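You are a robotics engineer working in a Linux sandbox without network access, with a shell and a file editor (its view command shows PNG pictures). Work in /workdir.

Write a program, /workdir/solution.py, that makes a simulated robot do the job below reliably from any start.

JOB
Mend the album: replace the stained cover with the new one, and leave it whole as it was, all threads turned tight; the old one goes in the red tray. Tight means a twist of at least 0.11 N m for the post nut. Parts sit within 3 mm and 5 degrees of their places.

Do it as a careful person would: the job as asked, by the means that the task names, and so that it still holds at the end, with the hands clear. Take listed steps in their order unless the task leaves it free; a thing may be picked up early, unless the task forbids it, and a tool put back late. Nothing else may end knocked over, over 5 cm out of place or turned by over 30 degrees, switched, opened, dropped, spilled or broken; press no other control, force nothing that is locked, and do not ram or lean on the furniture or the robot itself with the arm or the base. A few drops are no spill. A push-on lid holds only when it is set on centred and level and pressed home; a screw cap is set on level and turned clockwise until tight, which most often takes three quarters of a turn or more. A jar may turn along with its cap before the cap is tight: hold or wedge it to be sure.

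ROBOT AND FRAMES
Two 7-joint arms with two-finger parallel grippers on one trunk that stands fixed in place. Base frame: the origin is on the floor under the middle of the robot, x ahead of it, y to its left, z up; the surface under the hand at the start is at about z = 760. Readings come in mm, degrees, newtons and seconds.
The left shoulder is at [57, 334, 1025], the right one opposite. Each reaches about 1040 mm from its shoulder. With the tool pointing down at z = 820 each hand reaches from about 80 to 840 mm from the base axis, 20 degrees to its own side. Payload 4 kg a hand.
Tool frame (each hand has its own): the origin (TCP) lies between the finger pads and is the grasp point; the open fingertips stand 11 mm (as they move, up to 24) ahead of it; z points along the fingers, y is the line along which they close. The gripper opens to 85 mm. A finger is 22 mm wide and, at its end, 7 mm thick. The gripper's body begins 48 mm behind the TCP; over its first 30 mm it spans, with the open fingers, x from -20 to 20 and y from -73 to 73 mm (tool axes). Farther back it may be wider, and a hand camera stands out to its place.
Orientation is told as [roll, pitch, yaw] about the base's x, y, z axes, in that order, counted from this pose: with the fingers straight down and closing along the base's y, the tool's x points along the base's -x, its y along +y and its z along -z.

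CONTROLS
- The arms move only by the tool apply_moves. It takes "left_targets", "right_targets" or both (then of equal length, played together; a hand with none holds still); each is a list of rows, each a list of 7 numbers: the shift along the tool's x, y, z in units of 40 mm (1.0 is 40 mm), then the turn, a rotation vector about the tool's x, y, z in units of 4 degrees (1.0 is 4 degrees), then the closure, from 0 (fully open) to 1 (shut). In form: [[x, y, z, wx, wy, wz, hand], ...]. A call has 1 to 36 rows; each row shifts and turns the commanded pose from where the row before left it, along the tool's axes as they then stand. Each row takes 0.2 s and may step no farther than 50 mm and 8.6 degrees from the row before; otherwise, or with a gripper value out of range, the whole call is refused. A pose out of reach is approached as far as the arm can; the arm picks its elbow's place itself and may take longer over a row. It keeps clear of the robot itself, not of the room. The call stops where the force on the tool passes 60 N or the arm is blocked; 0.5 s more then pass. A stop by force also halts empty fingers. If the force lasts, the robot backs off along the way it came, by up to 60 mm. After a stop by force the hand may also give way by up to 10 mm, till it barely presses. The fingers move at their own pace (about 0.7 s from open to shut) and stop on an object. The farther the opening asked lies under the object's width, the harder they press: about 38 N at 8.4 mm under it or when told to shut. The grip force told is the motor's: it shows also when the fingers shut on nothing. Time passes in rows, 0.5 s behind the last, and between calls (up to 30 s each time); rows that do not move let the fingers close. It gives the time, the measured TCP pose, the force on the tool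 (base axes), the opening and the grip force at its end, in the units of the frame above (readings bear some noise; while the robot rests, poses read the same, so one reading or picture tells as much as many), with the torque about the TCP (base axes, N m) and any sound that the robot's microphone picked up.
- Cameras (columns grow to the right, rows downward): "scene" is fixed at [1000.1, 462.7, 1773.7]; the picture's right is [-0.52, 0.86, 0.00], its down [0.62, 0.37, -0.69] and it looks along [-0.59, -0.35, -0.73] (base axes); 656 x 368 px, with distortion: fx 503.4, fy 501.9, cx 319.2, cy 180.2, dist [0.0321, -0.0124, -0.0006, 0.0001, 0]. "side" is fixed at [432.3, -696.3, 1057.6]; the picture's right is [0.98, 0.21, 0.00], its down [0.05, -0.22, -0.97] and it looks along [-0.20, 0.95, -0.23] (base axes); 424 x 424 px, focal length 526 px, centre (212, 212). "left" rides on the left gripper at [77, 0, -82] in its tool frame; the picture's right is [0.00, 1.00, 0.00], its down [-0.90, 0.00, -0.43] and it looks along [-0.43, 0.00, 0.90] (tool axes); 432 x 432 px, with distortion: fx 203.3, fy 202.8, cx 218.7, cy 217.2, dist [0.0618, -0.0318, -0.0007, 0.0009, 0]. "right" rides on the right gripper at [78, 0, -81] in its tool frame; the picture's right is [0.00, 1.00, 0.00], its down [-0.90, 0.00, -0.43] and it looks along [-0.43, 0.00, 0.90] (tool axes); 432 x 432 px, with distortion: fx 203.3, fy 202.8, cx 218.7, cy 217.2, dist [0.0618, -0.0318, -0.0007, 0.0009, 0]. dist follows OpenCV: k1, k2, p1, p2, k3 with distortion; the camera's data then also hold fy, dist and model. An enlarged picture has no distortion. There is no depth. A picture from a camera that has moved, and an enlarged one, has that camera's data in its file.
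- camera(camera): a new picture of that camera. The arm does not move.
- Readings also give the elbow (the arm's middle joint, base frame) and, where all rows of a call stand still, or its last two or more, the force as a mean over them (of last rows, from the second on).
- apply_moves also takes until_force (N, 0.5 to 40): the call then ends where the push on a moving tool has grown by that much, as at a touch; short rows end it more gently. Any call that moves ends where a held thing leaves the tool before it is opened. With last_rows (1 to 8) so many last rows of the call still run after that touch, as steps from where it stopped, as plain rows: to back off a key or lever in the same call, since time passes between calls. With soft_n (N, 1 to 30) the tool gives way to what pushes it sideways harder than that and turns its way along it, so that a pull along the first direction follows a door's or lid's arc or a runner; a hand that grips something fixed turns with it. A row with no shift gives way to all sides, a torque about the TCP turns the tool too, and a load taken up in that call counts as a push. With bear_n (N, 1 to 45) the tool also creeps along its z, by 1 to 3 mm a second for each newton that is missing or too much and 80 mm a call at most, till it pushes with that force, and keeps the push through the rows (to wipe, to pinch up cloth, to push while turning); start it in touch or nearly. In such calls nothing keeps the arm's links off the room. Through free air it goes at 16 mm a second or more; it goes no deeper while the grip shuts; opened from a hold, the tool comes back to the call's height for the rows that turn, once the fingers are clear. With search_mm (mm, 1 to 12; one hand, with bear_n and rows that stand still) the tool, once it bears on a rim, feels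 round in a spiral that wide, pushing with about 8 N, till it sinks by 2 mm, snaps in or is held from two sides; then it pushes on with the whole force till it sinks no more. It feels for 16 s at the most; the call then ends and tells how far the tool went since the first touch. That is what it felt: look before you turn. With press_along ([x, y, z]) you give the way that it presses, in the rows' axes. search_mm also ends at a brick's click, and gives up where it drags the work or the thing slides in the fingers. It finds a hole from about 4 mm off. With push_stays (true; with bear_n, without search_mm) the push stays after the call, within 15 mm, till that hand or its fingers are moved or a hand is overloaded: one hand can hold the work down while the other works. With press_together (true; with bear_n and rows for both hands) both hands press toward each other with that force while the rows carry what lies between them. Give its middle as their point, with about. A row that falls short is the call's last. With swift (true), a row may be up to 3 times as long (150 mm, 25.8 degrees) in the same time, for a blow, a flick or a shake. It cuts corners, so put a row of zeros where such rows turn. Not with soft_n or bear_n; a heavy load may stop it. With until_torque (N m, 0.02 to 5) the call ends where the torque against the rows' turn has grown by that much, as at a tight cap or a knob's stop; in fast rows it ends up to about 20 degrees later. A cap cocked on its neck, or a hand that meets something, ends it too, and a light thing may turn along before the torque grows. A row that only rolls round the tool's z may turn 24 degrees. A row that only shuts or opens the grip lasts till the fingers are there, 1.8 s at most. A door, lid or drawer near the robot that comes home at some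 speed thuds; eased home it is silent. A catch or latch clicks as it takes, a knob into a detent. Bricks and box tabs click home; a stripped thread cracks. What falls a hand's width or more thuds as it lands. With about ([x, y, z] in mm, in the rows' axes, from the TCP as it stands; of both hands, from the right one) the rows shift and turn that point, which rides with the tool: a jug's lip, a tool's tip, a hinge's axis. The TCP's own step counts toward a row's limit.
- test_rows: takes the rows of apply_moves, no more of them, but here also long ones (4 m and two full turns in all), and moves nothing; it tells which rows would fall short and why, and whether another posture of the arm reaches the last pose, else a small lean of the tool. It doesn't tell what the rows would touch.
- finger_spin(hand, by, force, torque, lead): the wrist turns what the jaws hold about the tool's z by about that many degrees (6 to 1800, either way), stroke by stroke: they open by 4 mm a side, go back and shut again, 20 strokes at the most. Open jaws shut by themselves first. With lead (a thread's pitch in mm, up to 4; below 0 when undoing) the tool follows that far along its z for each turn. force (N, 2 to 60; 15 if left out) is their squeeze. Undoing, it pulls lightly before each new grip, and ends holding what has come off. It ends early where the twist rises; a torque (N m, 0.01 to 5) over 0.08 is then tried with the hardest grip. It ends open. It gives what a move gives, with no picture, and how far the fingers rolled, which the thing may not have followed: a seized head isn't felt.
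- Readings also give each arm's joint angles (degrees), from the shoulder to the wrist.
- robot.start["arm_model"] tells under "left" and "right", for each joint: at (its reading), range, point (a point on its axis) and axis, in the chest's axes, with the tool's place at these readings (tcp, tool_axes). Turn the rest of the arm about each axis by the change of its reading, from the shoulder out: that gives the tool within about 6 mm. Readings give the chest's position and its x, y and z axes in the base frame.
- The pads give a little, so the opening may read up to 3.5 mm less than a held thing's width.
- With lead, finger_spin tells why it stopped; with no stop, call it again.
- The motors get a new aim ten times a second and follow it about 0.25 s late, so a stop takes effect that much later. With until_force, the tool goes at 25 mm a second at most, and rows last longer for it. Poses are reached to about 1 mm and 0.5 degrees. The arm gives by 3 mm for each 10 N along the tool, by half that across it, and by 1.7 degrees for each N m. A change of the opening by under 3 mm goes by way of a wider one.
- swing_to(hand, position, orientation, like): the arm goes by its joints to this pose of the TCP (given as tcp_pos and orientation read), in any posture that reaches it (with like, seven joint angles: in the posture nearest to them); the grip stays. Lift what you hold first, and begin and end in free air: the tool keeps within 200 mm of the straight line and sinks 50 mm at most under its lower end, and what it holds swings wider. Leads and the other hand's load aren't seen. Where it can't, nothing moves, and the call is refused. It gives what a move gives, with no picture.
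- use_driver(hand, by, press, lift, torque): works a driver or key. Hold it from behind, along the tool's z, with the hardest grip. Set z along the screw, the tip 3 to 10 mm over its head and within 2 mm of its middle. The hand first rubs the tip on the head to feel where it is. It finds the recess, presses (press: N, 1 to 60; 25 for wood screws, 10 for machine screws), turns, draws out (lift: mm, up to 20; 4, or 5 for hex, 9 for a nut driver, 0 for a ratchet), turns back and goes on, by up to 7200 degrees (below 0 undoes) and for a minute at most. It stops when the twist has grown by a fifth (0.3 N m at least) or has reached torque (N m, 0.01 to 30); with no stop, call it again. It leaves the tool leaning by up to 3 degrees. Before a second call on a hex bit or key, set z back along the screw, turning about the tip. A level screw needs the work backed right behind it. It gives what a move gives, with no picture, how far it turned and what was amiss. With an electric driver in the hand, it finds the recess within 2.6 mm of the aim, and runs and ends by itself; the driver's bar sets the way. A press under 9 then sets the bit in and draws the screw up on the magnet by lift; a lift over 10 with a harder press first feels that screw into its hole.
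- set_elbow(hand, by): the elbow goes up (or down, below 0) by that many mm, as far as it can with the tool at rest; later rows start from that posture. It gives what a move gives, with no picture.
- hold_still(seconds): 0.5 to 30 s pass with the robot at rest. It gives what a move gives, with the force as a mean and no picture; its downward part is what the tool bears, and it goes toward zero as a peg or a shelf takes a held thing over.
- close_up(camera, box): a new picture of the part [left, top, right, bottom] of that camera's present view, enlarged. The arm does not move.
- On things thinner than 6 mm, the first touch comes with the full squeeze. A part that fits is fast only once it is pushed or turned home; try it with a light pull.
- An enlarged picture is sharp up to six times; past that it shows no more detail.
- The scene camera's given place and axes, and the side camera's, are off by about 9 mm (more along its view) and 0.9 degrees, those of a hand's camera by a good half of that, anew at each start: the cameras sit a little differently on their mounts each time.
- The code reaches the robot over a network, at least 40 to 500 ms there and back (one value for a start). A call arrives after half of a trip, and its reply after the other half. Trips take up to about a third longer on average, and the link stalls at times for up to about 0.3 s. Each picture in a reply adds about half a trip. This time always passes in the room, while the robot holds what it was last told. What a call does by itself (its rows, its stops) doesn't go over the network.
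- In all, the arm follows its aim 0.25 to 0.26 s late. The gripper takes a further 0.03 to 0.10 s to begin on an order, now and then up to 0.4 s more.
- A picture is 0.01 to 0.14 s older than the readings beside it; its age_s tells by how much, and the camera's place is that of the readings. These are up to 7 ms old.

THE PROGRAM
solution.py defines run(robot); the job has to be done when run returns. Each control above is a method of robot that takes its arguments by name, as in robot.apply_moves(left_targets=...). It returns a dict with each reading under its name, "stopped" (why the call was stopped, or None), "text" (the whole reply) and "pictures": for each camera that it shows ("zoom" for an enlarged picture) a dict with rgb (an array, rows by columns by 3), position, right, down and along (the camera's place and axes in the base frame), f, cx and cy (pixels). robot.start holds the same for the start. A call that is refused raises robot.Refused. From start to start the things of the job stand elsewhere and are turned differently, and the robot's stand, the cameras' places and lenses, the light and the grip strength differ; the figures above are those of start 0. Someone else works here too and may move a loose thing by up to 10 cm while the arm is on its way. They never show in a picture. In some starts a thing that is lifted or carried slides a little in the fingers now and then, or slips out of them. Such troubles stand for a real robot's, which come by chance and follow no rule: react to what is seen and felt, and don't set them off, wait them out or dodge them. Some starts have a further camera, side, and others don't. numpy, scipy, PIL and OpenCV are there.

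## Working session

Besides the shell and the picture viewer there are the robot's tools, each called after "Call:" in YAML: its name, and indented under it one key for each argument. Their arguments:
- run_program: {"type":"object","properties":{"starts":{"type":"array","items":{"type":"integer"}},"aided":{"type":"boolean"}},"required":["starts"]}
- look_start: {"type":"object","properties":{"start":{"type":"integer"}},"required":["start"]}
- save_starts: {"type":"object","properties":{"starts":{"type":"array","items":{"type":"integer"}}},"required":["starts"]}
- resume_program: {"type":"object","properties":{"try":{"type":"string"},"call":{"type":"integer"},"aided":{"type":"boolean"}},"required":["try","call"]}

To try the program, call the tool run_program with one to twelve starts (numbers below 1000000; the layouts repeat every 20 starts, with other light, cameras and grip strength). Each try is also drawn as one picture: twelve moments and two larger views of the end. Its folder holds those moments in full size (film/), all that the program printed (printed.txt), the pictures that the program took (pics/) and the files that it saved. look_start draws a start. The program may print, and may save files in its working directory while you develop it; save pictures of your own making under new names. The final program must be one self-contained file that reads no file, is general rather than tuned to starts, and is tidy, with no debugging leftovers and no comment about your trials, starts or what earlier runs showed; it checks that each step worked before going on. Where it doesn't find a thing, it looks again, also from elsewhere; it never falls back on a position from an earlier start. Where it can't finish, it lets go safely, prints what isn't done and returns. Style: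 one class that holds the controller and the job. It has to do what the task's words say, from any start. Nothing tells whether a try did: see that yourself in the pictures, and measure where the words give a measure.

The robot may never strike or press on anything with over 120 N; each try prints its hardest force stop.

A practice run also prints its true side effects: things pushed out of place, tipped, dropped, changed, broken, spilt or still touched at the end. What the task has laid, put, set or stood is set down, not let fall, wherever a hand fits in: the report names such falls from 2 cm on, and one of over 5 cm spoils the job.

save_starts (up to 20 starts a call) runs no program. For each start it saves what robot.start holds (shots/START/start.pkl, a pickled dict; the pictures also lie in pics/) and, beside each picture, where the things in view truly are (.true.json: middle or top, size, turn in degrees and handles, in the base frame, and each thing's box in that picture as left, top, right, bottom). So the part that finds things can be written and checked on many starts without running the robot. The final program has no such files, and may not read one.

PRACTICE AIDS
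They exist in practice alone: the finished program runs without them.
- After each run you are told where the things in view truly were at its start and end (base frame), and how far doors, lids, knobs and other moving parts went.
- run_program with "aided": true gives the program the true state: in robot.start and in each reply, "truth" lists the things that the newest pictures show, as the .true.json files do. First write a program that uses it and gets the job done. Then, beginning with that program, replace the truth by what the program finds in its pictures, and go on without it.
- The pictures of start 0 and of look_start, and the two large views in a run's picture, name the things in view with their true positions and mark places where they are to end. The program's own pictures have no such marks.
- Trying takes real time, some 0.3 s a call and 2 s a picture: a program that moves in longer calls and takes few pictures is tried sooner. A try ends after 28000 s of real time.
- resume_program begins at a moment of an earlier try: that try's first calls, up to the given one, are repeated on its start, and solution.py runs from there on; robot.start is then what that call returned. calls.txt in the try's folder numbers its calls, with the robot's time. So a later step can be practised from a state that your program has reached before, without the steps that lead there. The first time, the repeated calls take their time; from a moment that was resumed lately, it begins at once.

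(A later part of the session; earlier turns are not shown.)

View /workdir/m_scene0.png

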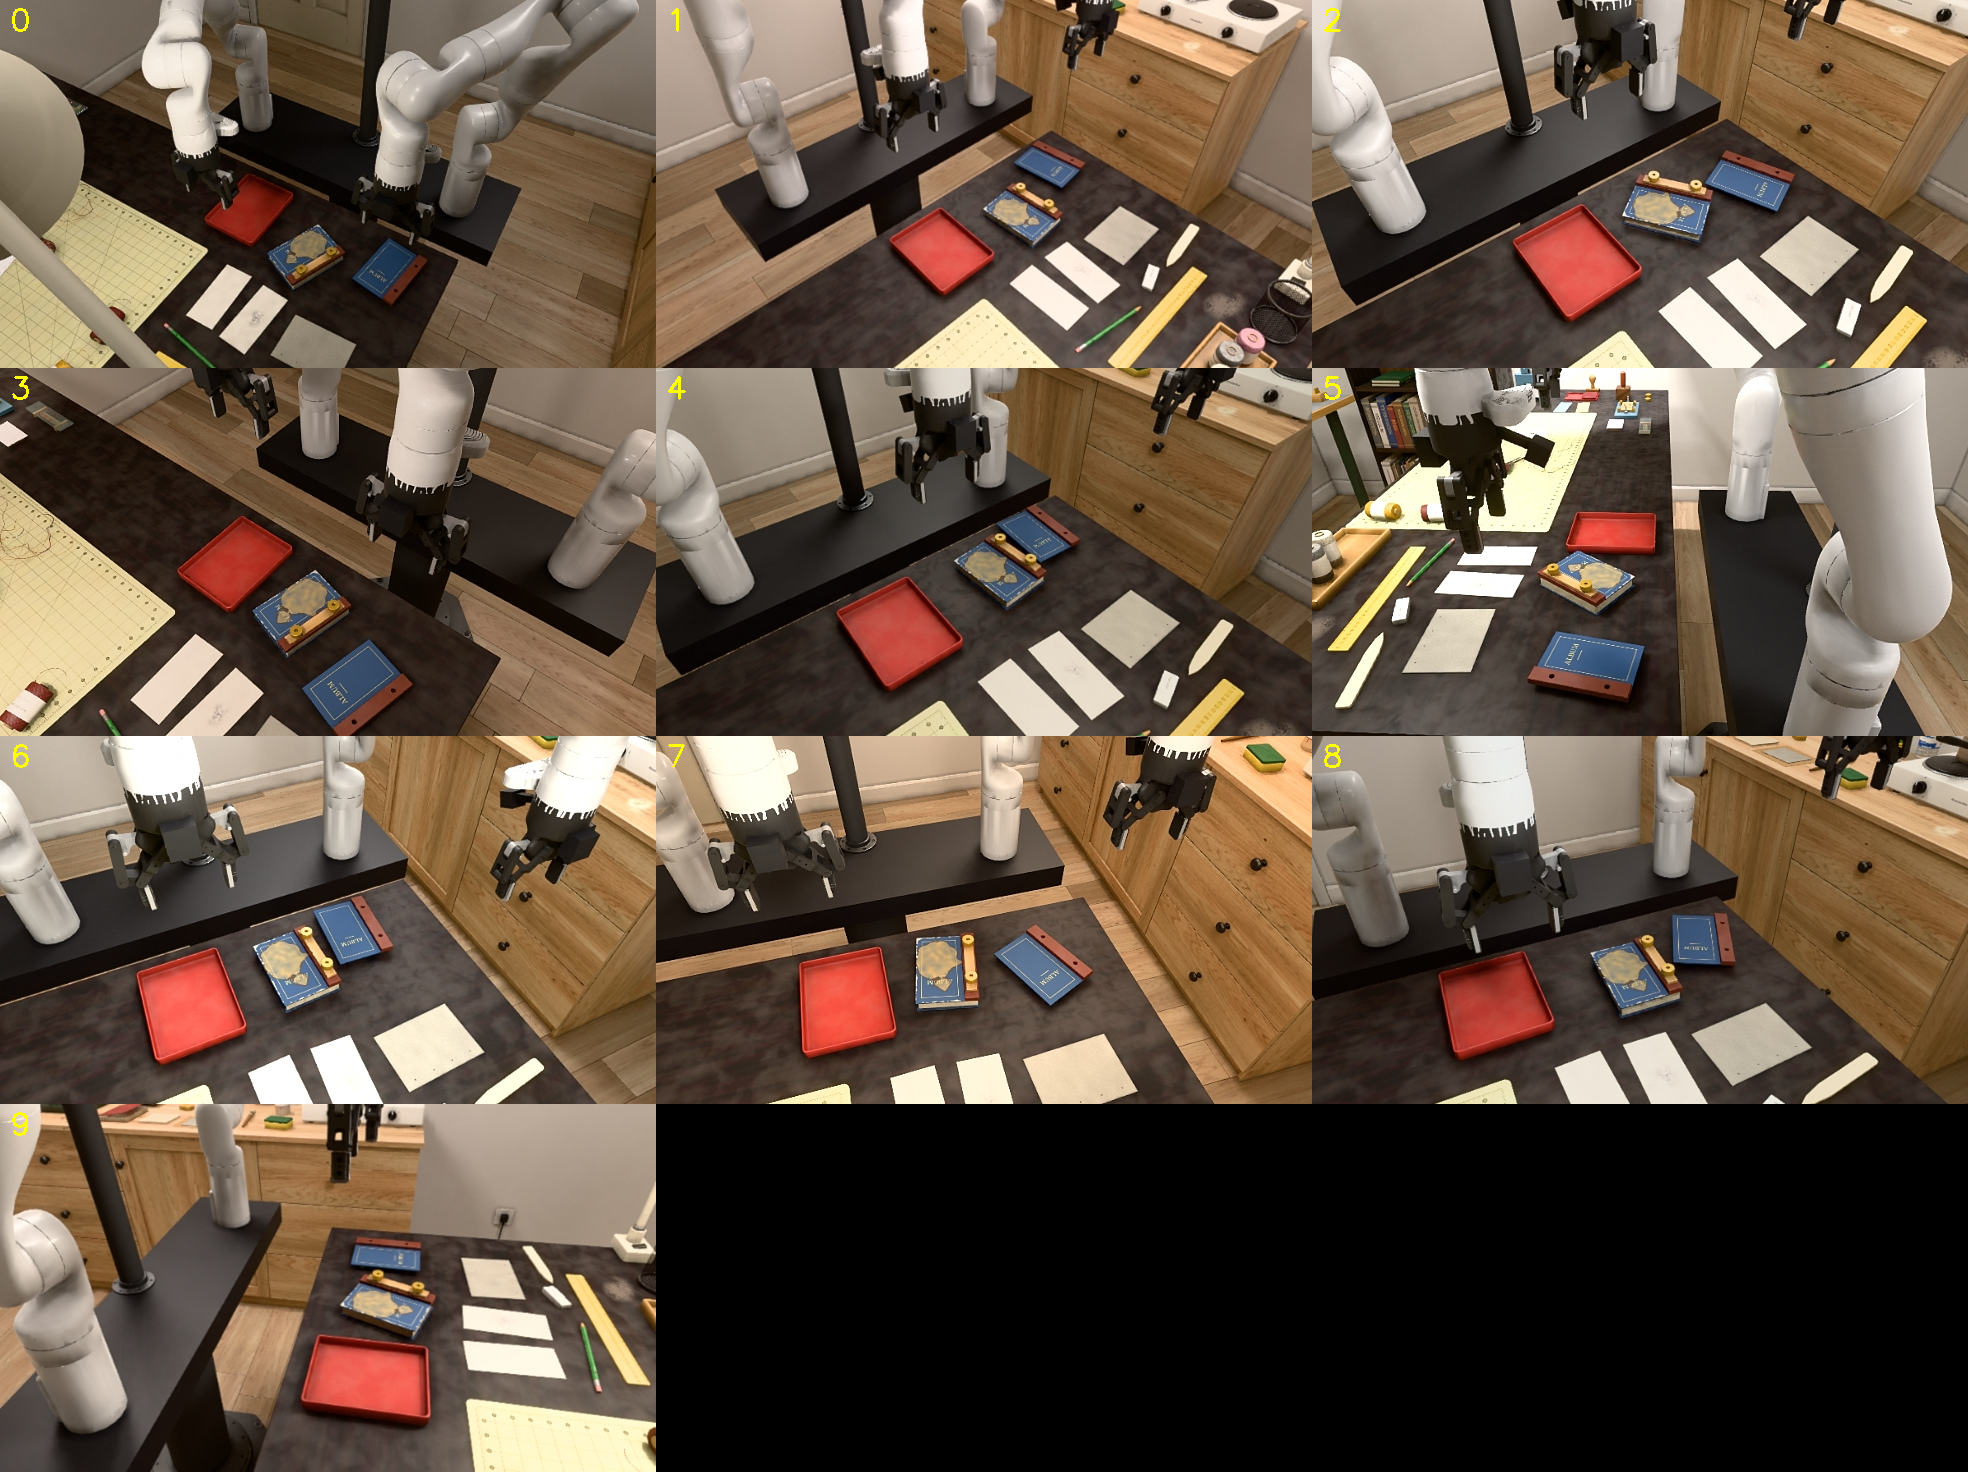

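View /workdir/m_left.png

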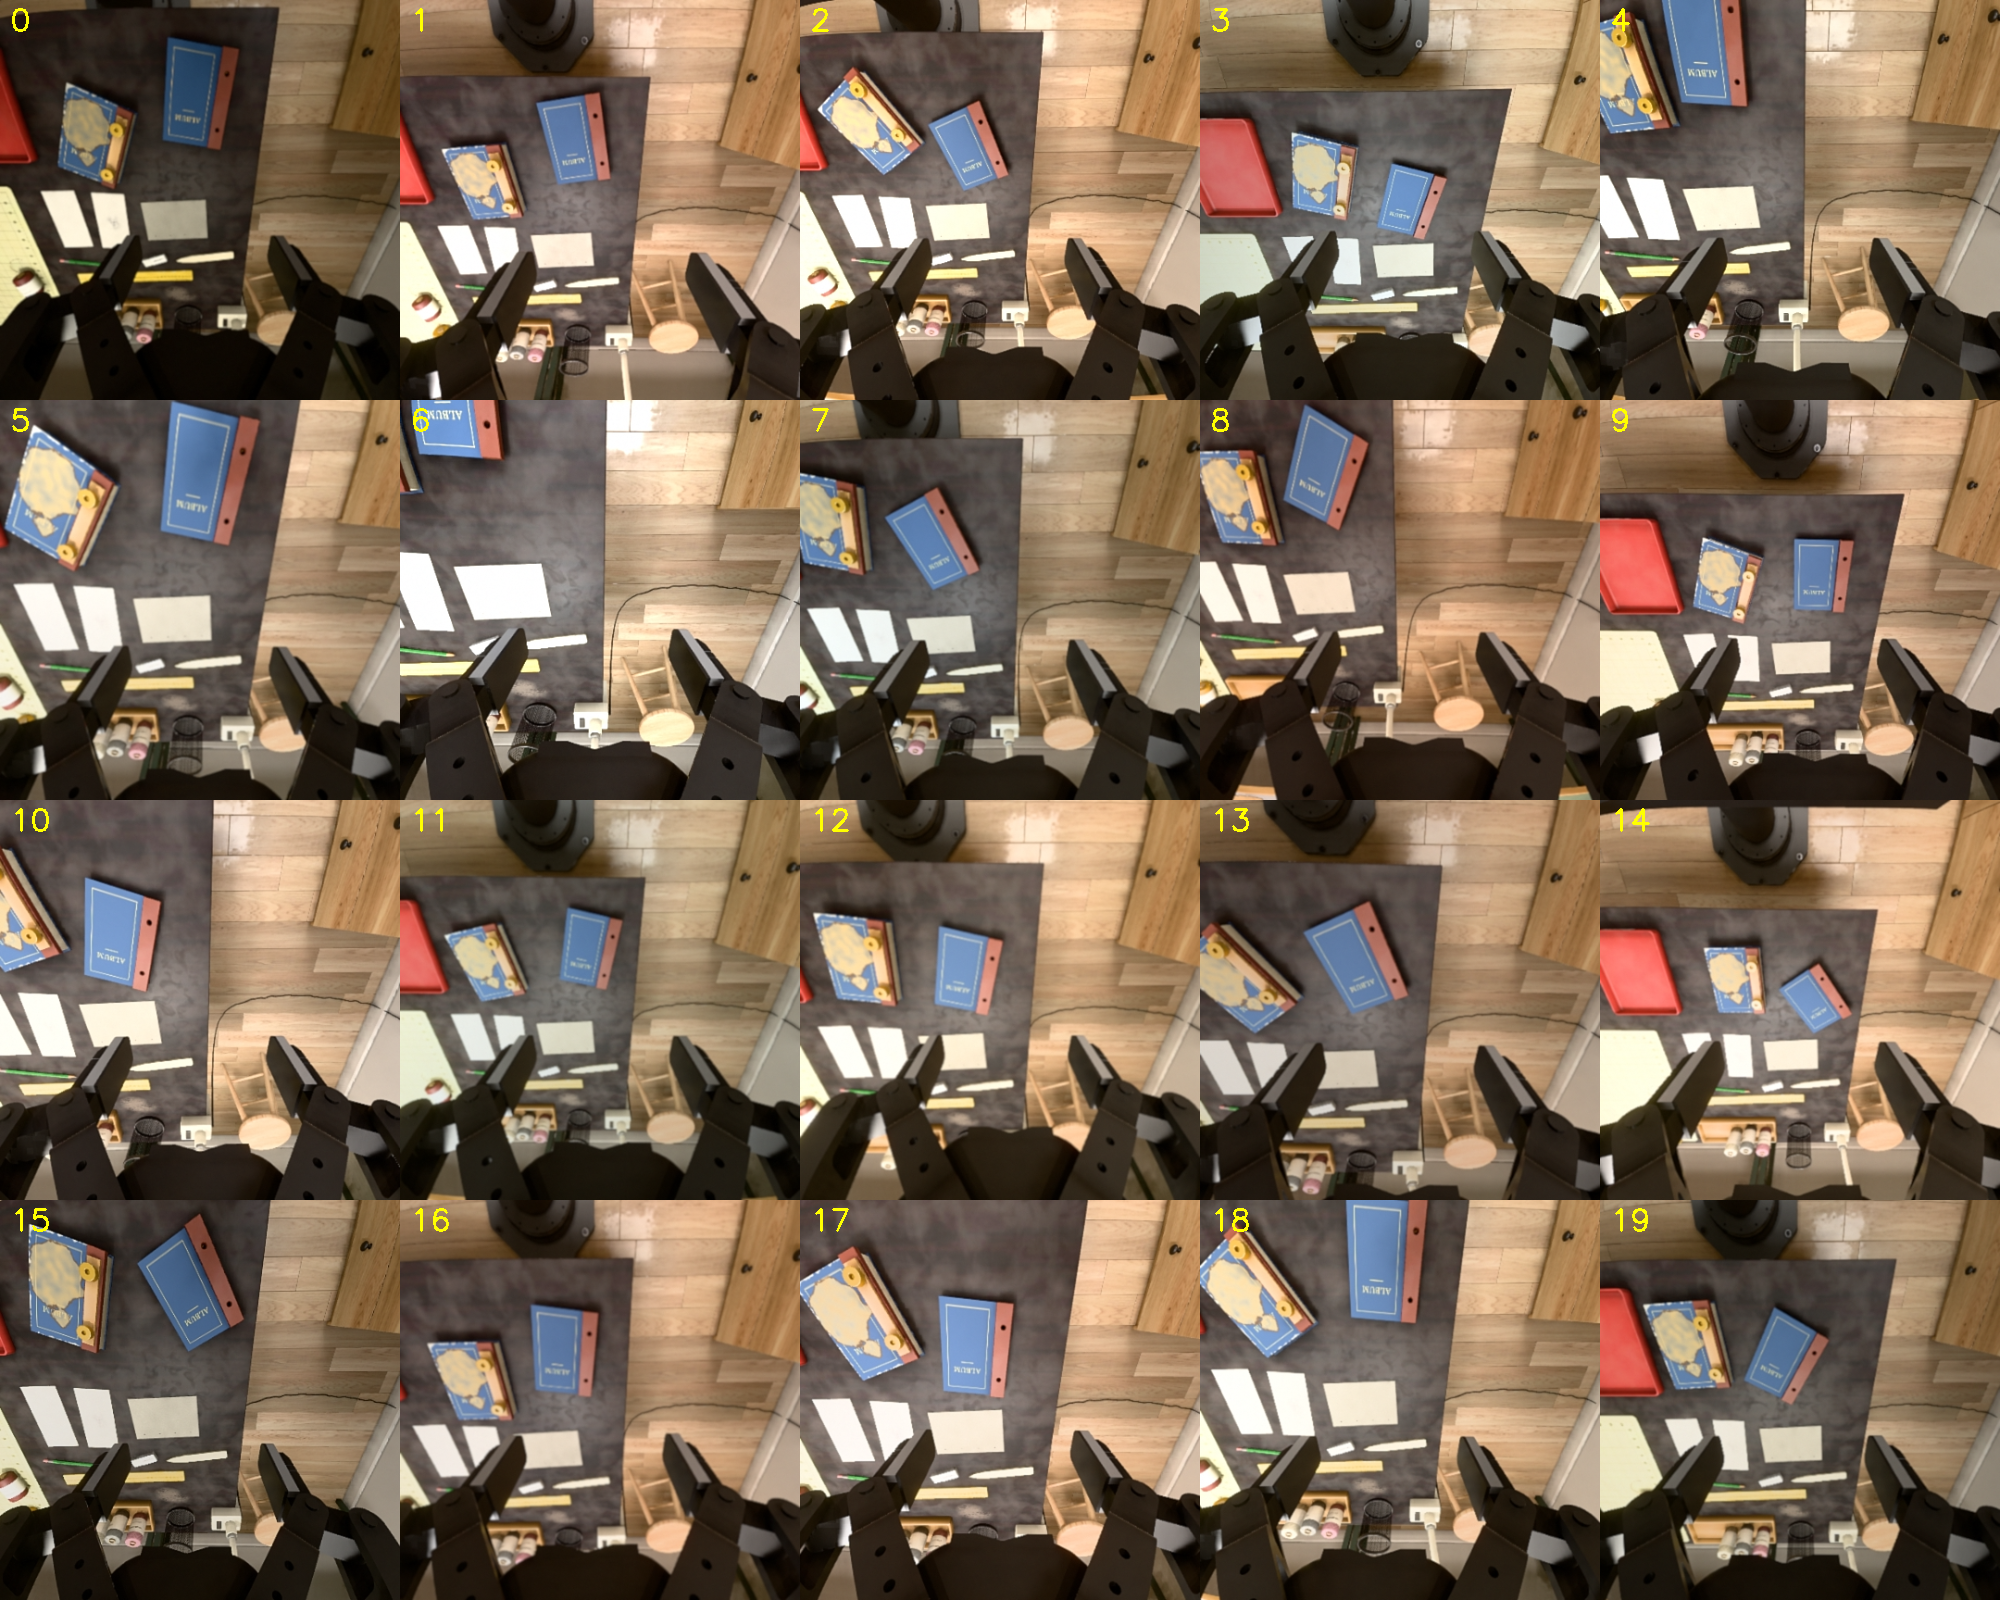

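```bash
cd /workdir; grep -h -o '{"name": "cover rest"[^}]*}' shots/*/pics/*.true.json | head -4
cat > base.py <<'E'
import numpy as np, cv2, pickle, json
from scipy.spatial.transform import Rotation as Rot
R0=np.diag([-1.,1,-1])
def rot(rpy): return Rot.from_euler('xyz',rpy,degrees=True).as_matrix()@R0
class B:
    def __init__(s,robot):
        s.r=robot; s.last=robot.start; s.g={'left':0.,'right':0.}; s.n=0
    def pose(s,h): return np.array(s.last[h+'_tcp_pos'],float),rot(s.last[h+'_orientation'])
    def upd(s,o):
        if 'left_tcp_pos' in o: s.last=o
        return o
    def go(s,h,p,R=None,g=None,step=40,**kw):
        p0,Rc=s.pose(h)
        if R is None: R=Rc
        if g is not None: s.g[h]=g
        rv=Rot.from_matrix(Rc.T@R).as_rotvec()
        d=np.array(p,float)-p0
        n=int(max(1,np.ceil(np.linalg.norm(d)/step),np.ceil(np.degrees(np.linalg.norm(rv))/8)))
        rows=[]
        for i in range(n):
            rows.append([*(Rc.T@d/n/40),*(np.degrees(rv)/n/4),s.g[h]])
            Rc=Rc@Rot.from_rotvec(rv/n).as_matrix()
        return s.upd(s.r.apply_moves(**{h+'_targets':[[float(x) for x in r] for r in rows]},**kw))
    def save(s,name,pic):
        cv2.imwrite(name+'.png',pic['rgb'][:,:,::-1]); pickle.dump(pic,open(name+'.pkl','wb'))
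    def truth(s,name,o=None):
        return [t for t in (o or s.r.start)['truth'] if t['name']==name and 'centre' in t]
E
cat base.py > solution.py; cat >> solution.py <<'E'
def run(robot):
    b=B(robot)
    print(robot.start['truth'] if len(str(robot.start['truth']))<500 else str(robot.start['truth'])[:500])
    o=robot.close_up(camera='side',box=[230,210,390,330]); print(o['text'],list(o), {k:v for k,v in o['pictures']['zoom'].items() if k!='rgb'},o['pictures']['zoom']['rgb'].shape)
    o=b.go('right',[450,-250,1050]); print(o['text'],list(o),list(o['pictures']))
    o=b.go('left',[470,120,880],rot([0,0,-23])); print(o['text'])
    o=robot.camera(camera='left')
    o=robot.close_up(camera='left',box=[110,60,330,280]); print(o['text'],list(o), {k:v for k,v in o['pictures']['zoom'].items() if k!='rgb'},o['pictures']['zoom']['rgb'].shape)
    o=b.go('left',[400,300,880],rot([0,0,-9]))
    o=robot.camera(camera='left')
    o=robot.close_up(camera='left',box=[110,60,330,280])
    # oblique views along the spine
    o=b.go('left',[470,300,880],rot([0,0,-9]))
    o=b.go('left',[420,290,850],rot([0,-40,-9]));print(o['text'])
    o=robot.camera(camera='left')
    o=b.go('left',[420,290,900],rot([0,0,-9]))
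    o=b.go('left',[420,290,900],rot([0,0,-99]))
    o=b.go('left',[420,210,850],rot([0,-35,-113]));print(o['text'])
    o=robot.camera(camera='left')
    o=robot.close_up(camera='left',box=[110,60,330,280])
E
```

```text
{"name": "cover rest", "centre": [447.0, 220.0, 766.0], "size": [108.0, 90.0, 12.0], "yaw": 8.0, "tilt": 0, "foot_top_z": [760.0, 772.0]}
{"name": "cover rest", "centre": [447.0, 220.0, 766.0], "size": [108.0, 90.0, 12.0], "yaw": 8.0, "tilt": 0, "foot_top_z": [760.0, 772.0]}
{"name": "cover rest", "centre": [447.0, 220.0, 766.0], "size": [108.0, 90.0, 12.0], "yaw": 8.0, "tilt": 0, "foot_top_z": [760.0, 772.0]}
{"name": "cover rest", "centre": [447.0, 220.0, 766.0], "size": [108.0, 90.0, 12.0], "yaw": 8.0, "tilt": 0, "foot_top_z": [760.0, 772.0], "box": [287, 354, 355, 368]}
```

Call:
run_program:
  starts: [0]
  aided: true

```text
start 0: the program ran to its end; ended at 19 s after 16 calls; force stops 0; side effects: none; picture: runs/002_start0/film.png
truly, at the start (base frame, mm): album middle [430.0, 85.0, 784.0], turned -113.0 degrees; new cover middle [362.0, 274.0, 777.0], turned -99.0 degrees; spine strip middle [447.0, 125.0, 796.0], turned -113.0 degrees; post nut middle [409.0, 141.0, 805.0], turned -113.0 degrees; post nut middle [486.0, 108.0, 805.0], turned -113.0 degrees; stained cover middle [430.0, 85.0, 787.0], turned -113.0 degrees; red tray top [377.0, -120.0, 764.0], turned -90.0 degrees; blank board middle [615.0, -30.0, 761.0], turned 2.0 degrees; red tray middle [377.0, -120.0, 771.0], turned -90.0 degrees; blank board middle [620.0, 70.0, 761.0], turned -3.0 degrees; pencil middle [745.0, 0.0, 764.0], turned 82.0 degrees; cover board middle [615.0, 220.0, 761.0], turned -87.0 degrees; thread roll middle [802.0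, -177.0, 783.0], turned -78.0 degrees; eraser middle [730.0, 160.0, 766.0], turned -70.0 degrees; bone folder middle [725.0, 288.0, 763.0], turned -82.0 degrees; ruler middle [795.0, 100.0, 761.0], turned -88.0 degrees
truly, at the end (base frame, mm): album middle [430.0, 85.0, 784.0], turned -113.0 degrees; new cover middle [362.0, 274.0, 777.0], turned -99.0 degrees; spine strip middle [447.0, 125.0, 796.0], turned -113.0 degrees; post nut middle [409.0, 141.0, 805.0], turned -113.0 degrees; post nut middle [486.0, 108.0, 805.0], turned -113.0 degrees; stained cover middle [430.0, 85.0, 787.0], turned -113.0 degrees; red tray top [377.0, -120.0, 764.0], turned -90.0 degrees; cover rest middle [362.0, 274.0, 766.0], turned -9.0 degrees; cover board middle [615.0, 220.0, 761.0], turned -87.0 degrees; red tray middle [377.0, -120.0, 771.0], turned -90.0 degrees; blank board middle [620.0, 70.0, 761.0], turned -3.0 degrees; bone folder middle [725.0, 288.0, 763.0], turned -82.0 degrees; eraser middle [730.0, 160.0, 766.0], turned -70.0 degrees; blank board middle [615.0, -30.0, 761.0], turned 2.0 degrees; ruler middle [795.0, 100.0, 761.0], turned -88.0 degrees; thread roll middle [802.0, -177.0, 783.0], turned -78.0 degrees
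 0.01]
right_opening: 85.1
right_gripper_force: 0.0
right_joint angles: [-6.6, 14.3, -23.2, 90.5, 5.7, 76.3, 162.7]
right_elbow: [158.9, -347.4, 1435.3]
left joints allow a turn about the tool's z of: [50.0, -360.0]
chest position: [-0.2, -0.1, 1024.8]
chest axes: [[1.0, 0.0, 0.0], [0.0, 1.0, 0.0], [0.0, 0.0, 1.0]]
2.00 times; it has an f, cx and cy of its own ['stopped', 'text', '2.00 times; it has an f, cx and cy of its own', 'truth', 'pictures'] {'position': array([398.8, 150.8, 960.8]), 'right': array([ 0.3897,  0.9209, -0.0041]), 'down': array([ 0.8315, -0.3499,  0.4313]), 'along': array([ 0.3958, -0.1714, -0.9022]), 'f': 406.2, 'cx': 213.8, 'cy': 306.7, 'age_s': 0.027} (432, 432, 3)
t: 12.1
left_tcp_pos: [431.6, 292.1, 857.9]
left_orientation: [0.3, -30.8, -9.1]
left_contact_force: [0.5, -0.5, 0.3]
left_torque: [0.04, 0.0, 0.0]
left_opening: 85.1
left_gripper_force: 0.0
left_joint angles: [-44.0, 35.1, -66.3, 144.6, 115.2, 35.3, 70.9]
left_elbow: [223.6, 504.5, 1372.3]
left hand out of reach, approached as far as the arm can: row 5 (row 5: joint 4 at its end (1 is at the shoulder); short by 12.0 mm and 8.0 degrees)
right_tcp_pos: [449.8, -250.0, 1050.0]
right_orientation: [0.0, 0.0, 0.0]
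right_contact_force: [-0.5, 0.4, 0.7]
right_torque: [0.0, 0.0, -0.01]
right_opening: 85.1
right_gripper_force: 0.1
right_joint angles: [-6.6, 14.3, -23.2, 90.5, 5.7, 76.3, 162.6]
right_elbow: [158.9, -347.4, 1435.3]
left joints allow a turn about the tool's z of: [110.0, -260.0]
chest position: [-0.2, -0.1, 1024.8]
chest axes: [[1.0, 0.0, 0.0], [0.0, 1.0, 0.0], [0.0, 0.0, 1.0]]
t: 18.5
left_tcp_pos: [417.5, 286.4, 898.0]
left_orientation: [0.1, -0.5, -82.9]
left_contact_force: [-0.7, 0.4, -0.1]
left_torque: [0.02, -0.02, 0.03]
left_opening: 85.1
left_gripper_force: 0.1
left_joint angles: [-32.0, 86.4, -122.4, 114.1, 72.0, 117.0, 175.3]
left_elbow: [406.3, 566.8, 1056.5]
left hand out of reach, approached as far as the arm can: row 1 (row 1: joint 6, 7 at its end (1 is at the shoulder); short by 13.0 mm and 7.0 degrees)
right_tcp_pos: [449.8, -250.0, 1049.9]
right_orientation: [0.0, 0.0, 0.0]
right_contact_force: [0.1, -0.3, -0.2]
right_torque: [0.01, 0.03, -0.01]
right_opening: 85.1
right_gripper_force: 0.0
right_joint angles: [-6.6, 14.3, -23.2, 90.5, 5.7, 76.3, 162.6]
right_elbow: [158.9, -347.4, 1435.3]
left joints allow a turn about the tool's z of: [0.0, -360.0]
chest position: [-0.2, -0.1, 1024.8]
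chest axes: [[1.0, 0.0, 0.0], [0.0, 1.0, 0.0], [0.0, 0.0, 1.0]]
```

```bash
cd /workdir; ls runs/002_start0 runs/002_start0/pics; cat runs/002_start0/calls.txt | cut -c1-200; head -c 4500 runs/002_start0/printed.txt
```

```text
runs/002_start0:
calls.txt
film
film.png
pics
printed.txt
solution.py

runs/002_start0/pics:
000_left.json
000_left.png
000_right.json
000_right.png
000_scene.json
000_scene.png
000_side.json
000_side.png
001_zoom.json
001_zoom.png
004_left.json
004_left.png
005_zoom.json
005_zoom.png
008_left.json
008_left.png
009_zoom.json
009_zoom.png
012_left.json
012_left.png
017_left.json
017_left.png
018_zoom.json
018_zoom.png
1 0.1 s close_up
2 2.1 s apply_moves
3 4.8 s apply_moves
4 4.9 s camera
5 5.0 s close_up
6 7.3 s apply_moves
7 7.4 s camera
8 7.5 s close_up
9 9.3 s apply_moves
10 12.1 s apply_moves
11 12.2 s camera
12 14.7 s apply_moves
13 17.7 s apply_moves
14 18.5 s apply_moves
15 18.5 s camera
16 18.6 s close_up
[{'name': 'album', 'centre': [430.0, 85.0, 784.0], 'size': [110.0, 150.0, 48.0], 'yaw': -113.0, 'tilt': 0, 'foot_top_z': [760.0, 808.0]}, {'name': 'new cover', 'centre': [362.0, 274.0, 777.0], 'size': [110.0, 150.0, 11.0], 'yaw': -99.0, 'tilt': 0, 'foot_top_z': [772.0, 783.0]}, {'name': 'spine strip', 'centre': [447.0, 125.0, 796.0], 'size': [18.0, 124.0, 6.0], 'yaw': -113.0, 'tilt': 0, 'foot_top_z': [793.0, 799.0]}, {'name': 'post nut', 'centre': [409.0, 141.0, 805.0], 'size': [22.0, 21.0, 13.0
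2.65 times; it has an f, cx and cy of its own ['stopped', 'text', '2.65 times; it has an f, cx and cy of its own', 'truth', 'pictures'] {'position': array([ 432.3, -696.3, 1057.6]), 'right': array([0.9783, 0.207 , 0.    ]), 'down': array([ 0.0469, -0.2218, -0.974 ]), 'along': array([-0.2016,  0.9529, -0.2267]), 'f': 1394.7, 'cx': -47.7, 'cy': 58.3, 'age_s': 0.069} (424, 424, 3)
t: 2.1
left_tcp_pos: [461.2, 287.9, 1056.5]
left_orientation: [0.0, -0.1, 0.0]
left_contact_force: [-0.1, -1.0, -0.8]
left_torque: [-0.01, 0.01, -0.01]
left_opening: 85.1
left_gripper_force: 0.2
left_joint angles: [-39.0, 26.3, -68.4, 87.9, 24.6, 82.4, 149.5]
left_elbow: [193.0, 451.1, 1402.2]
right_tcp_pos: [449.6, -250.8, 1050.3]
right_orientation: [0.1, -0.1, -0.1]
right_contact_force: [0.1, 0.0, -0.3]
right_torque: [-0.03, 0.0, 0.03]
right_opening: 85.1
right_gripper_force: 0.0
right_joint angles: [-6.7, 14.2, -23.2, 90.7, 5.6, 76.2, 162.8]
right_elbow: [160.2, -347.4, 1432.6]
right joints allow a turn about the tool's z of: [350.0, -10.0]
chest position: [-0.2, -0.1, 1024.8]
chest axes: [[1.0, -0.0001, 0.0], [0.0001, 1.0, 0.0], [0.0, 0.0, 1.0]] ['stopped', 'text', 't', 'left_tcp_pos', 'left_orientation', 'left_contact_force', 'left_torque', 'left_opening', 'left_gripper_force', 'left_joint angles', 'left_elbow', 'right_tcp_pos', 'right_orientation', 'right_contact_force', 'right_torque', 'right_opening', 'right_gripper_force', 'right_joint angles', 'right_elbow', "right joints allow a turn about the tool's z of", 'chest position', 'chest axes', 'truth', 'pictures'] []
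t: 4.8
left_tcp_pos: [469.8, 120.6, 881.1]
left_orientation: [-0.2, 0.0, -22.9]
left_contact_force: [1.0, -0.3, 0.7]
left_torque: [-0.01, -0.02, 0.0]
left_opening: 85.1
left_gripper_force: 0.0
left_joint angles: [-7.7, 44.8, -58.6, 96.6, 42.1, 63.3, 139.3]
left_elbow: [351.4, 379.3, 1328.1]
right_tcp_pos: [450.0, -250.3, 1050.0]
right_orientation: [0.0, 0.0, 0.0]
right_contact_force: [0.2, 0.0, -0.5]
right_torque: [-0.01, -0.01, 0.01]
right_opening: 85.1
right_gripper_force: 0.0
right_joint angles: [-6.6, 14.3, -23.2, 90.5, 5.7, 76.3, 162.7]
right_elbow: [158.9, -347.4, 1435.3]
left joints allow a turn about the tool's z of: [50.0, -360.0]
chest position: [-0.2, -0.1, 1024.8]
chest axes: [[1.0, 0.0, 0.0], [0.0, 1.0, 0.0], [0.0, 0.0, 1.0]]
2.00 times; it has an f, cx and cy of its own ['stopped', 'text', '2.00 times; it has an f, cx and cy of its own', 'truth', 'pictures'] {'position': array([398.8, 150.8, 960.8]), 'right': array([ 0.3897,  0.9209, -0.0041]), 'down': array([ 0.8315, -0.3499,  0.4313]), 'along': array([ 0.3958, -0.1714, -0.9022]), 'f': 406.2, 'cx': 213.8, 'cy': 306.7, 'age_s': 0.027} (432, 432, 3)
t: 12.1
left_tcp_pos: [431.6, 292.1, 857.9]
left_orientation: [0.3, -30.8, -9.1]
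left_contact_force: [0.5, -0.5, 0.3]
left_torque: [0.04, 0.0, 0.0]
left_opening: 85.1
left_gripper_force: 0.0
left_joint angles: [-44.0, 35.1, -66.3, 144.6, 115.2, 35.3, 70.9]
left_elbow: [223.6, 504.5, 1372.3]
left hand out of reach, approached as far as the arm can: row 5 (row 5: joint 4 at its end (1 is at the shoulder); short by 12.0 mm and 8.0 degrees)
right_tcp_pos: [449.8, -250.0, 1050.0]
right_orientation: [0.0, 0.0, 0.0]
right_contact_force: [-0.5, 0.4, 0.7]
right_torque: [0.0, 0.0, -0.01]
right_opening: 85.1
right_gripper_force: 0.1
right_joint angles: [-6.6, 14.3, -23.2, 90.5, 5.7, 76.3, 162.6]
right_elbow: [158.9, -347.4, 1435.3]
left joints allow a turn about the tool's z of: [110.0, -260.0]
chest position: [-0.2, -0.1, 1024.8]
chest axes: [[1.0, 0.0, 0.0], [0.0, 1.0, 0.0], [0.0, 0.0, 1.0]]
t: 18.5
left_tcp_pos: [417.5, 286.4, 898.0]
left_orientation: [0.1, -0.5, -82.9]
left_contact_force: [-0.7, 0.4, -0.1]
left_torque: [0.02, -0.02, 0.03]
left_opening: 85.1
left_gripper_force: 0.1
left_joint angles: [-32.0, 86.4, -122.4, 114.1, 72.0, 117.0, 175.3]
left_elbow: [406.3, 566.8, 1056.5]
left hand out of reach, approached as far as the arm can: row 1 (row 1: joint 6, 7 at its end (1 is at
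```

```bash
cd /workdir; cat > tile.py <<'E'
import sys,cv2,numpy as np,os
out=sys.argv[1]; cols=int(sys.argv[2]); sz=int(sys.argv[3]); fs=sys.argv[4:]
ims=[]
for f in fs:
    im=cv2.imread(f); h,w=im.shape[:2]; k=sz/max(h,w)
    im=cv2.resize(im,(int(w*k),int(h*k)),interpolation=cv2.INTER_CUBIC if k>1 else cv2.INTER_AREA)
    c=np.zeros((sz,sz,3),np.uint8); c[:im.shape[0],:im.shape[1]]=im
    cv2.putText(c,os.path.basename(f)[:-4],(5,16),0,.5,(0,255,255),1); ims.append(c)
while len(ims)%cols: ims.append(np.zeros_like(ims[0]))
cv2.imwrite(out,np.vstack([np.hstack(ims[i:i+cols]) for i in range(0,len(ims),cols)]))
E
P=runs/002_start0/pics; python3 tile.py t.png 3 600 $P/001_zoom.png $P/004_left.png $P/005_zoom.png $P/008_left.png $P/009_zoom.png $P/012_left.png
```

```text
(no output)
```

View /workdir/t.png

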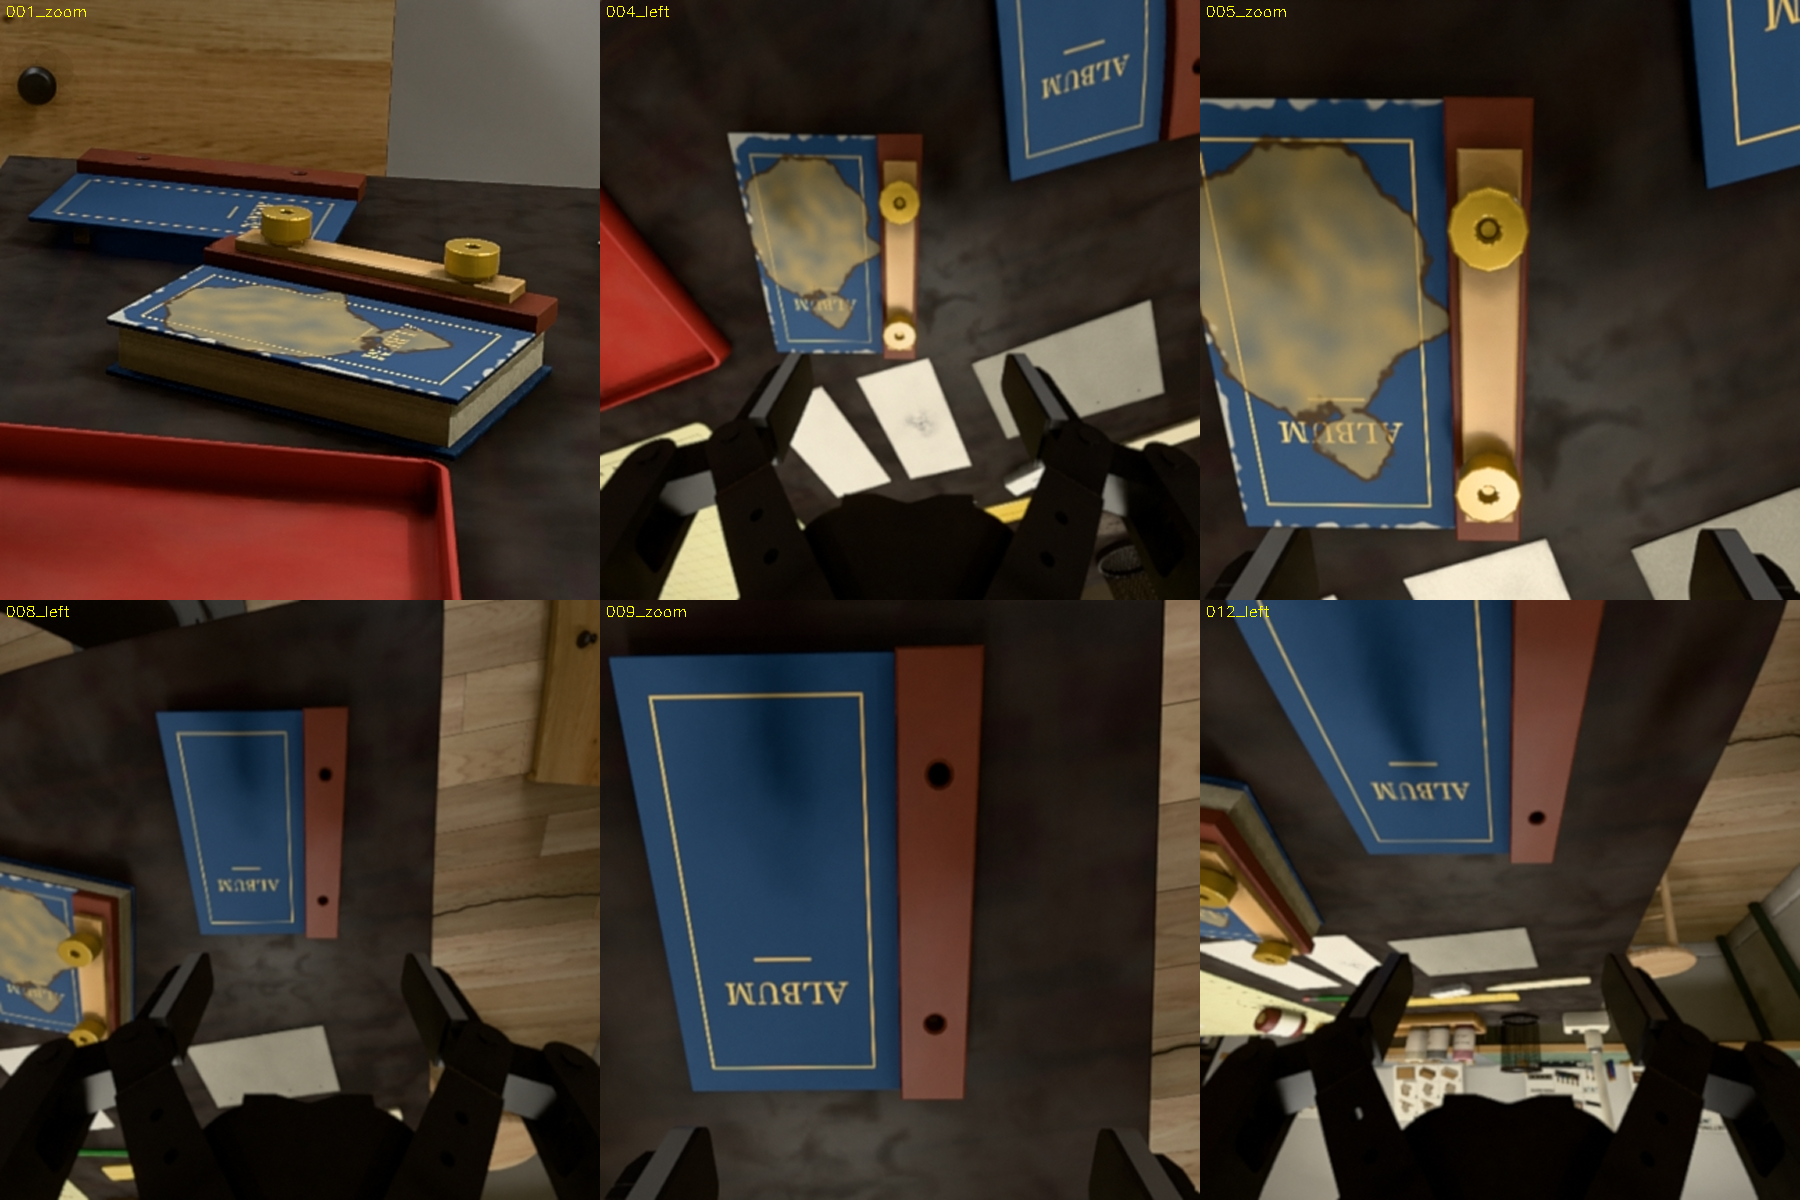

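```bash
cd /workdir; cat >> base.py <<'E'
    def show(s,tag,h='left',o=None):
        o=o or s.last
        extra=[l for l in o['text'].split('\n') if not l.startswith(('t:','left_','right_','chest','left joints','right joints'))]
        print(tag,o['t'],o[h+'_tcp_pos'],o[h+'_orientation'],'F',o[h+'_contact_force'],'T',o[h+'_torque'],'op',o[h+'_opening'],o[h+'_gripper_force'],'j7',o[h+'_joint angles'][6],o['stopped'] or '',extra or '')
    def still(s,h,n=2,g=None,**kw):
        if g is not None: s.g[h]=g
        return s.upd(s.r.apply_moves(**{h+'_targets':[[0,0,0,0,0,0,s.g[h]]]*n},**kw))
    def tell(s,names,cam='scene'):
        o=s.r.camera(camera=cam)
        print('  truth',[(t['name'],t['centre'],t['yaw'],t['tilt']) for t in o['truth'] if t['name'] in names and 'centre' in t])
        return o
E
cat base.py > solution.py; cat >> solution.py <<'E'
def run(robot):
    b=B(robot); L='left'
    b.go('right',[450,-300,1050])
    b.go(L,[500,200,860],rot([0,0,0]),g=0); b.show('go'); b.still(L); b.show('still'); b.still(L); b.show('still')
    for g in (0.5,0.65,0.75,1.0):
        b.go(L,[500,200,792],g=g); b.show('g%.2f'%g)
        b.go(L,[500,200,770],step=2,until_force=3); b.show(' touch')
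        b.still(L,3); b.show(' still')
        b.go(L,[500,200,800]);
    b.go(L,[500,200,860],g=0.58)
    n=np.array(sorted([t['centre'] for t in b.truth('post nut')])[1])
    b.go(L,[n[0],n[1],860],rot([0,0,20])); b.still(L); 
    b.go(L,[n[0],n[1],825],rot([0,0,20]),step=10); b.show('at nut')
    b.tell(['post nut','album'],'left')
    for i in range(6):
        o=b.upd(robot.finger_spin(hand=L,by=-360,lead=-1.0)); b.show('spin')
        b.tell(['post nut','album'],'left')
        if o['left_gripper_force']>3: break
E
```

```text
(no output)
```

Call:
run_program:
  starts: [0]
  aided: true

```text
start 0: the program ran to its end; ended at 254 s after 37 calls; force stops 0; side effects: none; picture: runs/003_start0/film.png
truly, at the start (base frame, mm): album middle [430.0, 85.0, 784.0], turned -113.0 degrees; new cover middle [362.0, 274.0, 777.0], turned -99.0 degrees; spine strip middle [447.0, 125.0, 796.0], turned -113.0 degrees; post nut middle [409.0, 141.0, 805.0], turned -113.0 degrees; post nut middle [486.0, 108.0, 805.0], turned -113.0 degrees; stained cover middle [430.0, 85.0, 787.0], turned -113.0 degrees; red tray top [377.0, -120.0, 764.0], turned -90.0 degrees; blank board middle [615.0, -30.0, 761.0], turned 2.0 degrees; red tray middle [377.0, -120.0, 771.0], turned -90.0 degrees; blank board middle [620.0, 70.0, 761.0], turned -3.0 degrees; pencil middle [745.0, 0.0, 764.0], turned 82.0 degrees; cover board middle [615.0, 220.0, 761.0], turned -87.0 degrees; thread roll middle [802.0, -177.0, 783.0], turned -78.0 degrees; eraser middle [730.0, 160.0, 766.0], turned -70.0 degrees; bone folder middle [725.0, 288.0, 763.0], turned -82.0 degrees; ruler middle [795.0, 100.0, 761.0], turned -88.0 degrees
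truly, at the end (base frame, mm): album middle [432.0, 84.0, 784.0], turned -109.0 degrees; new cover middle [362.0, 274.0, 777.0], turned -99.0 degrees; spine strip middle [446.0, 124.0, 796.0], turned -109.0 degrees; post nut middle [407.0, 138.0, 805.0], turned -109.0 degrees; post nut middle [486.0, 110.0, 811.0], turned -124.0 degrees; stained cover middle [432.0, 84.0, 787.0], turned -109.0 degrees; red tray top [377.0, -120.0, 764.0], turned -90.0 degrees; blank board middle [620.0, 70.0, 761.0], turned -3.0 degrees; cover board middle [615.0, 220.0, 761.0], turned -87.0 degrees; blank board middle [615.0, -30.0, 761.0], turned 2.0 degrees; eraser middle [730.0, 160.0, 766.0], turned -70.0 degrees; red tray middle [377.0, -120.0, 771.0], turned -90.0 degrees; pencil middle [745.0, 0.0, 764.0], turned 82.0 degrees; bone folder middle [725.0, 288.0, 763.0], turned -82.0 degrees; ruler middle [795.0, 100.0, 761.0], turned -88.0 degrees; red thread middle [618.0, -551.0, 763.0]
force on the tool changed by as much as was asked; the commanded pose now lies on the row's line, as far along as the tool got ["stopped in row 6 (left hand): the force on the tool changed by as much as was asked; the commanded pose now lies on the row's line, as far along as the tool got"]
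 still 24.8 [499.8, 199.9, 784.0] [0.0, 0.0, 0.2] F [-0.3, -0.2, -0.5] T [0.02, 0.03, -0.01] op 0.3 29.3 j7 122.9  
at nut 30.1 [485.9, 107.8, 824.8] [0.1, 0.2, 19.9] F [-0.9, 0.5, -1.0] T [0.02, -0.04, -0.03] op 36.0 0.1 j7 100.8  
  truth [('album', [430.0, 85.0, 784.0], -113.0, 0), ('post nut', [409.0, 141.0, 805.0], -113.0, 0), ('post nut', [486.0, 108.0, 805.0], -113.0, 0)]
spin 57.7 [485.5, 108.1, 826.7] [0.3, 0.3, -160.1] F [0.0, -0.7, 0.6] T [0.0, 0.01, 0.0] op 32.8 0.0 j7 -43.2  ['fingers rolled: -360.0', 'strokes: 3']
  truth [('album', [430.0, 85.0, 784.0], -113.0, 0), ('post nut', [409.0, 141.0, 805.0], -113.0, 0), ('post nut', [486.0, 108.0, 806.0], -114.0, 0)]
spin 96.8 [485.1, 107.8, 827.5] [0.4, 0.2, -160.4] F [-0.4, 0.6, -0.4] T [-0.05, 0.01, 0.01] op 32.4 0.0 j7 -41.1  ['fingers rolled: -360.0', 'strokes: 4']
  truth [('album', [430.0, 85.0, 784.0], -113.0, 0), ('post nut', [408.0, 141.0, 805.0], -113.0, 0), ('post nut', [486.0, 108.0, 807.0], -116.0, 0)]
spin 136.1 [485.1, 108.5, 828.6] [0.8, 0.3, -160.2] F [-0.1, 0.0, 0.0] T [-0.03, -0.01, -0.02] op 32.4 0.0 j7 -41.0  ['fingers rolled: -360.0', 'strokes: 4']
  truth [('album', [430.0, 85.0, 784.0], -113.0, 0), ('post nut', [408.0, 141.0, 805.0], -113.0, 0), ('post nut', [485.0, 108.0, 808.0], -119.0, 0)]
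spin 175.3 [484.8, 109.7, 830.1] [1.3, 0.3, -159.9] F [0.5, 0.3, 0.7] T [-0.02, 0.05, 0.04] op 32.0 0.1 j7 -38.4  ['fingers rolled: -360.0', 'strokes: 4']
  truth [('album', [429.0, 85.0, 784.0], -112.0, 0), ('post nut', [406.0, 140.0, 805.0], -112.0, 0), ('post nut', [484.0, 109.0, 809.0], -123.0, 0)]
spin 215.8 [485.3, 109.7, 831.3] [1.1, 0.6, -159.8] F [0.0, -0.6, 0.5] T [0.01, 0.04, 0.0] op 32.0 0.1 j7 -38.7  ['fingers rolled: -360.0', 'strokes: 4']
  truth [('album', [431.0, 84.0, 784.0], -110.0, 0), ('post nut', [407.0, 139.0, 805.0], -110.0, 0), ('post nut', [485.0, 110.0, 810.0], -123.0, 0)]
spin 254.3 [485.2, 110.7, 832.7] [1.7, 0.5, -159.6] F [-0.2, -0.6, -0.2] T [0.0, -0.01, 0.04] op 32.0 0.1 j7 -39.1  ['fingers rolled: -360.0', 'strokes: 4']
  truth [('album', [432.0, 84.0, 784.0], -109.0, 0), ('post nut', [407.0, 138.0, 805.0], -109.0, 0), ('post nut', [486.0, 110.0, 811.0], -124.0, 0)]
```

```bash
cd /workdir; head -n 16 runs/003_start0/printed.txt | cut -c1-150; ls runs/003_start0/pics; P=runs/003_start0/pics; python3 tile.py t.png 3 500 $(ls $P/*_left.png | sed -n '2p;3p;8p')
```

```text
go 4.1 [499.4, 200.1, 860.1] [0.0, 0.0, 0.0] F [-0.5, -0.3, 0.4] T [0.04, -0.02, 0.03] op 85.1 0.0 j7 128.3  
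still 5.1 [499.7, 200.4, 860.6] [0.0, -0.1, 0.0] F [-0.4, -0.1, 0.8] T [-0.02, 0.02, 0.0] op 85.1 0.1 j7 128.3  
still 6.1 [499.7, 200.4, 860.5] [0.0, -0.1, 0.0] F [-0.3, -0.3, -0.3] T [0.01, -0.02, -0.01] op 85.1 0.1 j7 128.3  
g0.50 7.5 [499.5, 199.6, 792.1] [0.0, 0.1, 0.1] F [-0.2, 0.4, 0.8] T [-0.01, 0.01, -0.03] op 43.2 0.0 j7 123.5  
 touch 9.6 [499.6, 199.5, 782.2] [0.0, 0.2, 0.1] F [0.3, -0.4, 0.8] T [0.03, 0.0, 0.0] op 43.2 0.0 j7 122.8 stopped in row 7 (left hand): the force on
 still 10.7 [499.7, 199.5, 782.2] [0.0, 0.1, 0.1] F [-0.1, -0.7, -0.1] T [0.03, 0.02, 0.04] op 43.2 0.0 j7 122.8  
g0.65 12.8 [499.7, 199.3, 791.1] [0.0, 0.1, 0.2] F [0.4, 0.4, -0.1] T [-0.01, 0.0, 0.03] op 30.1 0.1 j7 123.4  
 touch 14.6 [500.3, 199.7, 783.6] [0.0, 0.1, 0.2] F [-0.6, 0.3, 0.4] T [-0.02, 0.01, 0.03] op 30.1 0.1 j7 123.0 stopped in row 6 (left hand): the forc
 still 15.7 [500.4, 199.6, 783.6] [0.0, 0.1, 0.2] F [0.3, 0.9, 0.0] T [0.02, -0.01, 0.03] op 30.1 0.0 j7 122.9  
g0.75 17.3 [500.2, 199.8, 792.0] [0.0, 0.1, 0.2] F [-0.1, 0.3, -0.2] T [0.01, -0.04, 0.03] op 21.1 0.1 j7 123.6  
 touch 19.1 [500.2, 200.1, 784.2] [0.0, 0.1, 0.2] F [-0.1, 0.7, 0.8] T [-0.02, 0.05, 0.02] op 21.1 0.0 j7 123.0 stopped in row 6 (left hand): the forc
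 still 20.2 [500.3, 200.1, 784.2] [0.0, 0.1, 0.2] F [0.7, -0.8, 0.0] T [0.04, 0.03, 0.02] op 21.1 0.0 j7 123.0  
g1.00 21.8 [498.9, 199.3, 791.4] [0.0, 0.0, 0.2] F [0.0, 0.4, -0.1] T [0.02, 0.02, -0.01] op 0.3 29.3 j7 123.2  
 touch 23.6 [499.8, 199.9, 784.0] [0.0, 0.0, 0.2] F [1.1, -0.9, 0.5] T [0.01, -0.02, 0.0] op 0.3 29.8 j7 122.9 stopped in row 6 (left hand): the force
 still 24.8 [499.8, 199.9, 784.0] [0.0, 0.0, 0.2] F [-0.3, -0.2, -0.5] T [0.02, 0.03, -0.01] op 0.3 29.3 j7 122.9  
at nut 30.1 [485.9, 107.8, 824.8] [0.1, 0.2, 19.9] F [-0.9, 0.5, -1.0] T [0.02, -0.04, -0.03] op 36.0 0.1 j7 100.8  
000_left.json
000_left.png
000_right.json
000_right.png
000_scene.json
000_scene.png
000_side.json
000_side.png
030_left.json
030_left.png
033_left.json
033_left.png
036_left.json
036_left.png
039_left.json
039_left.png
042_left.json
042_left.png
045_left.json
045_left.png
048_left.json
048_left.png
```

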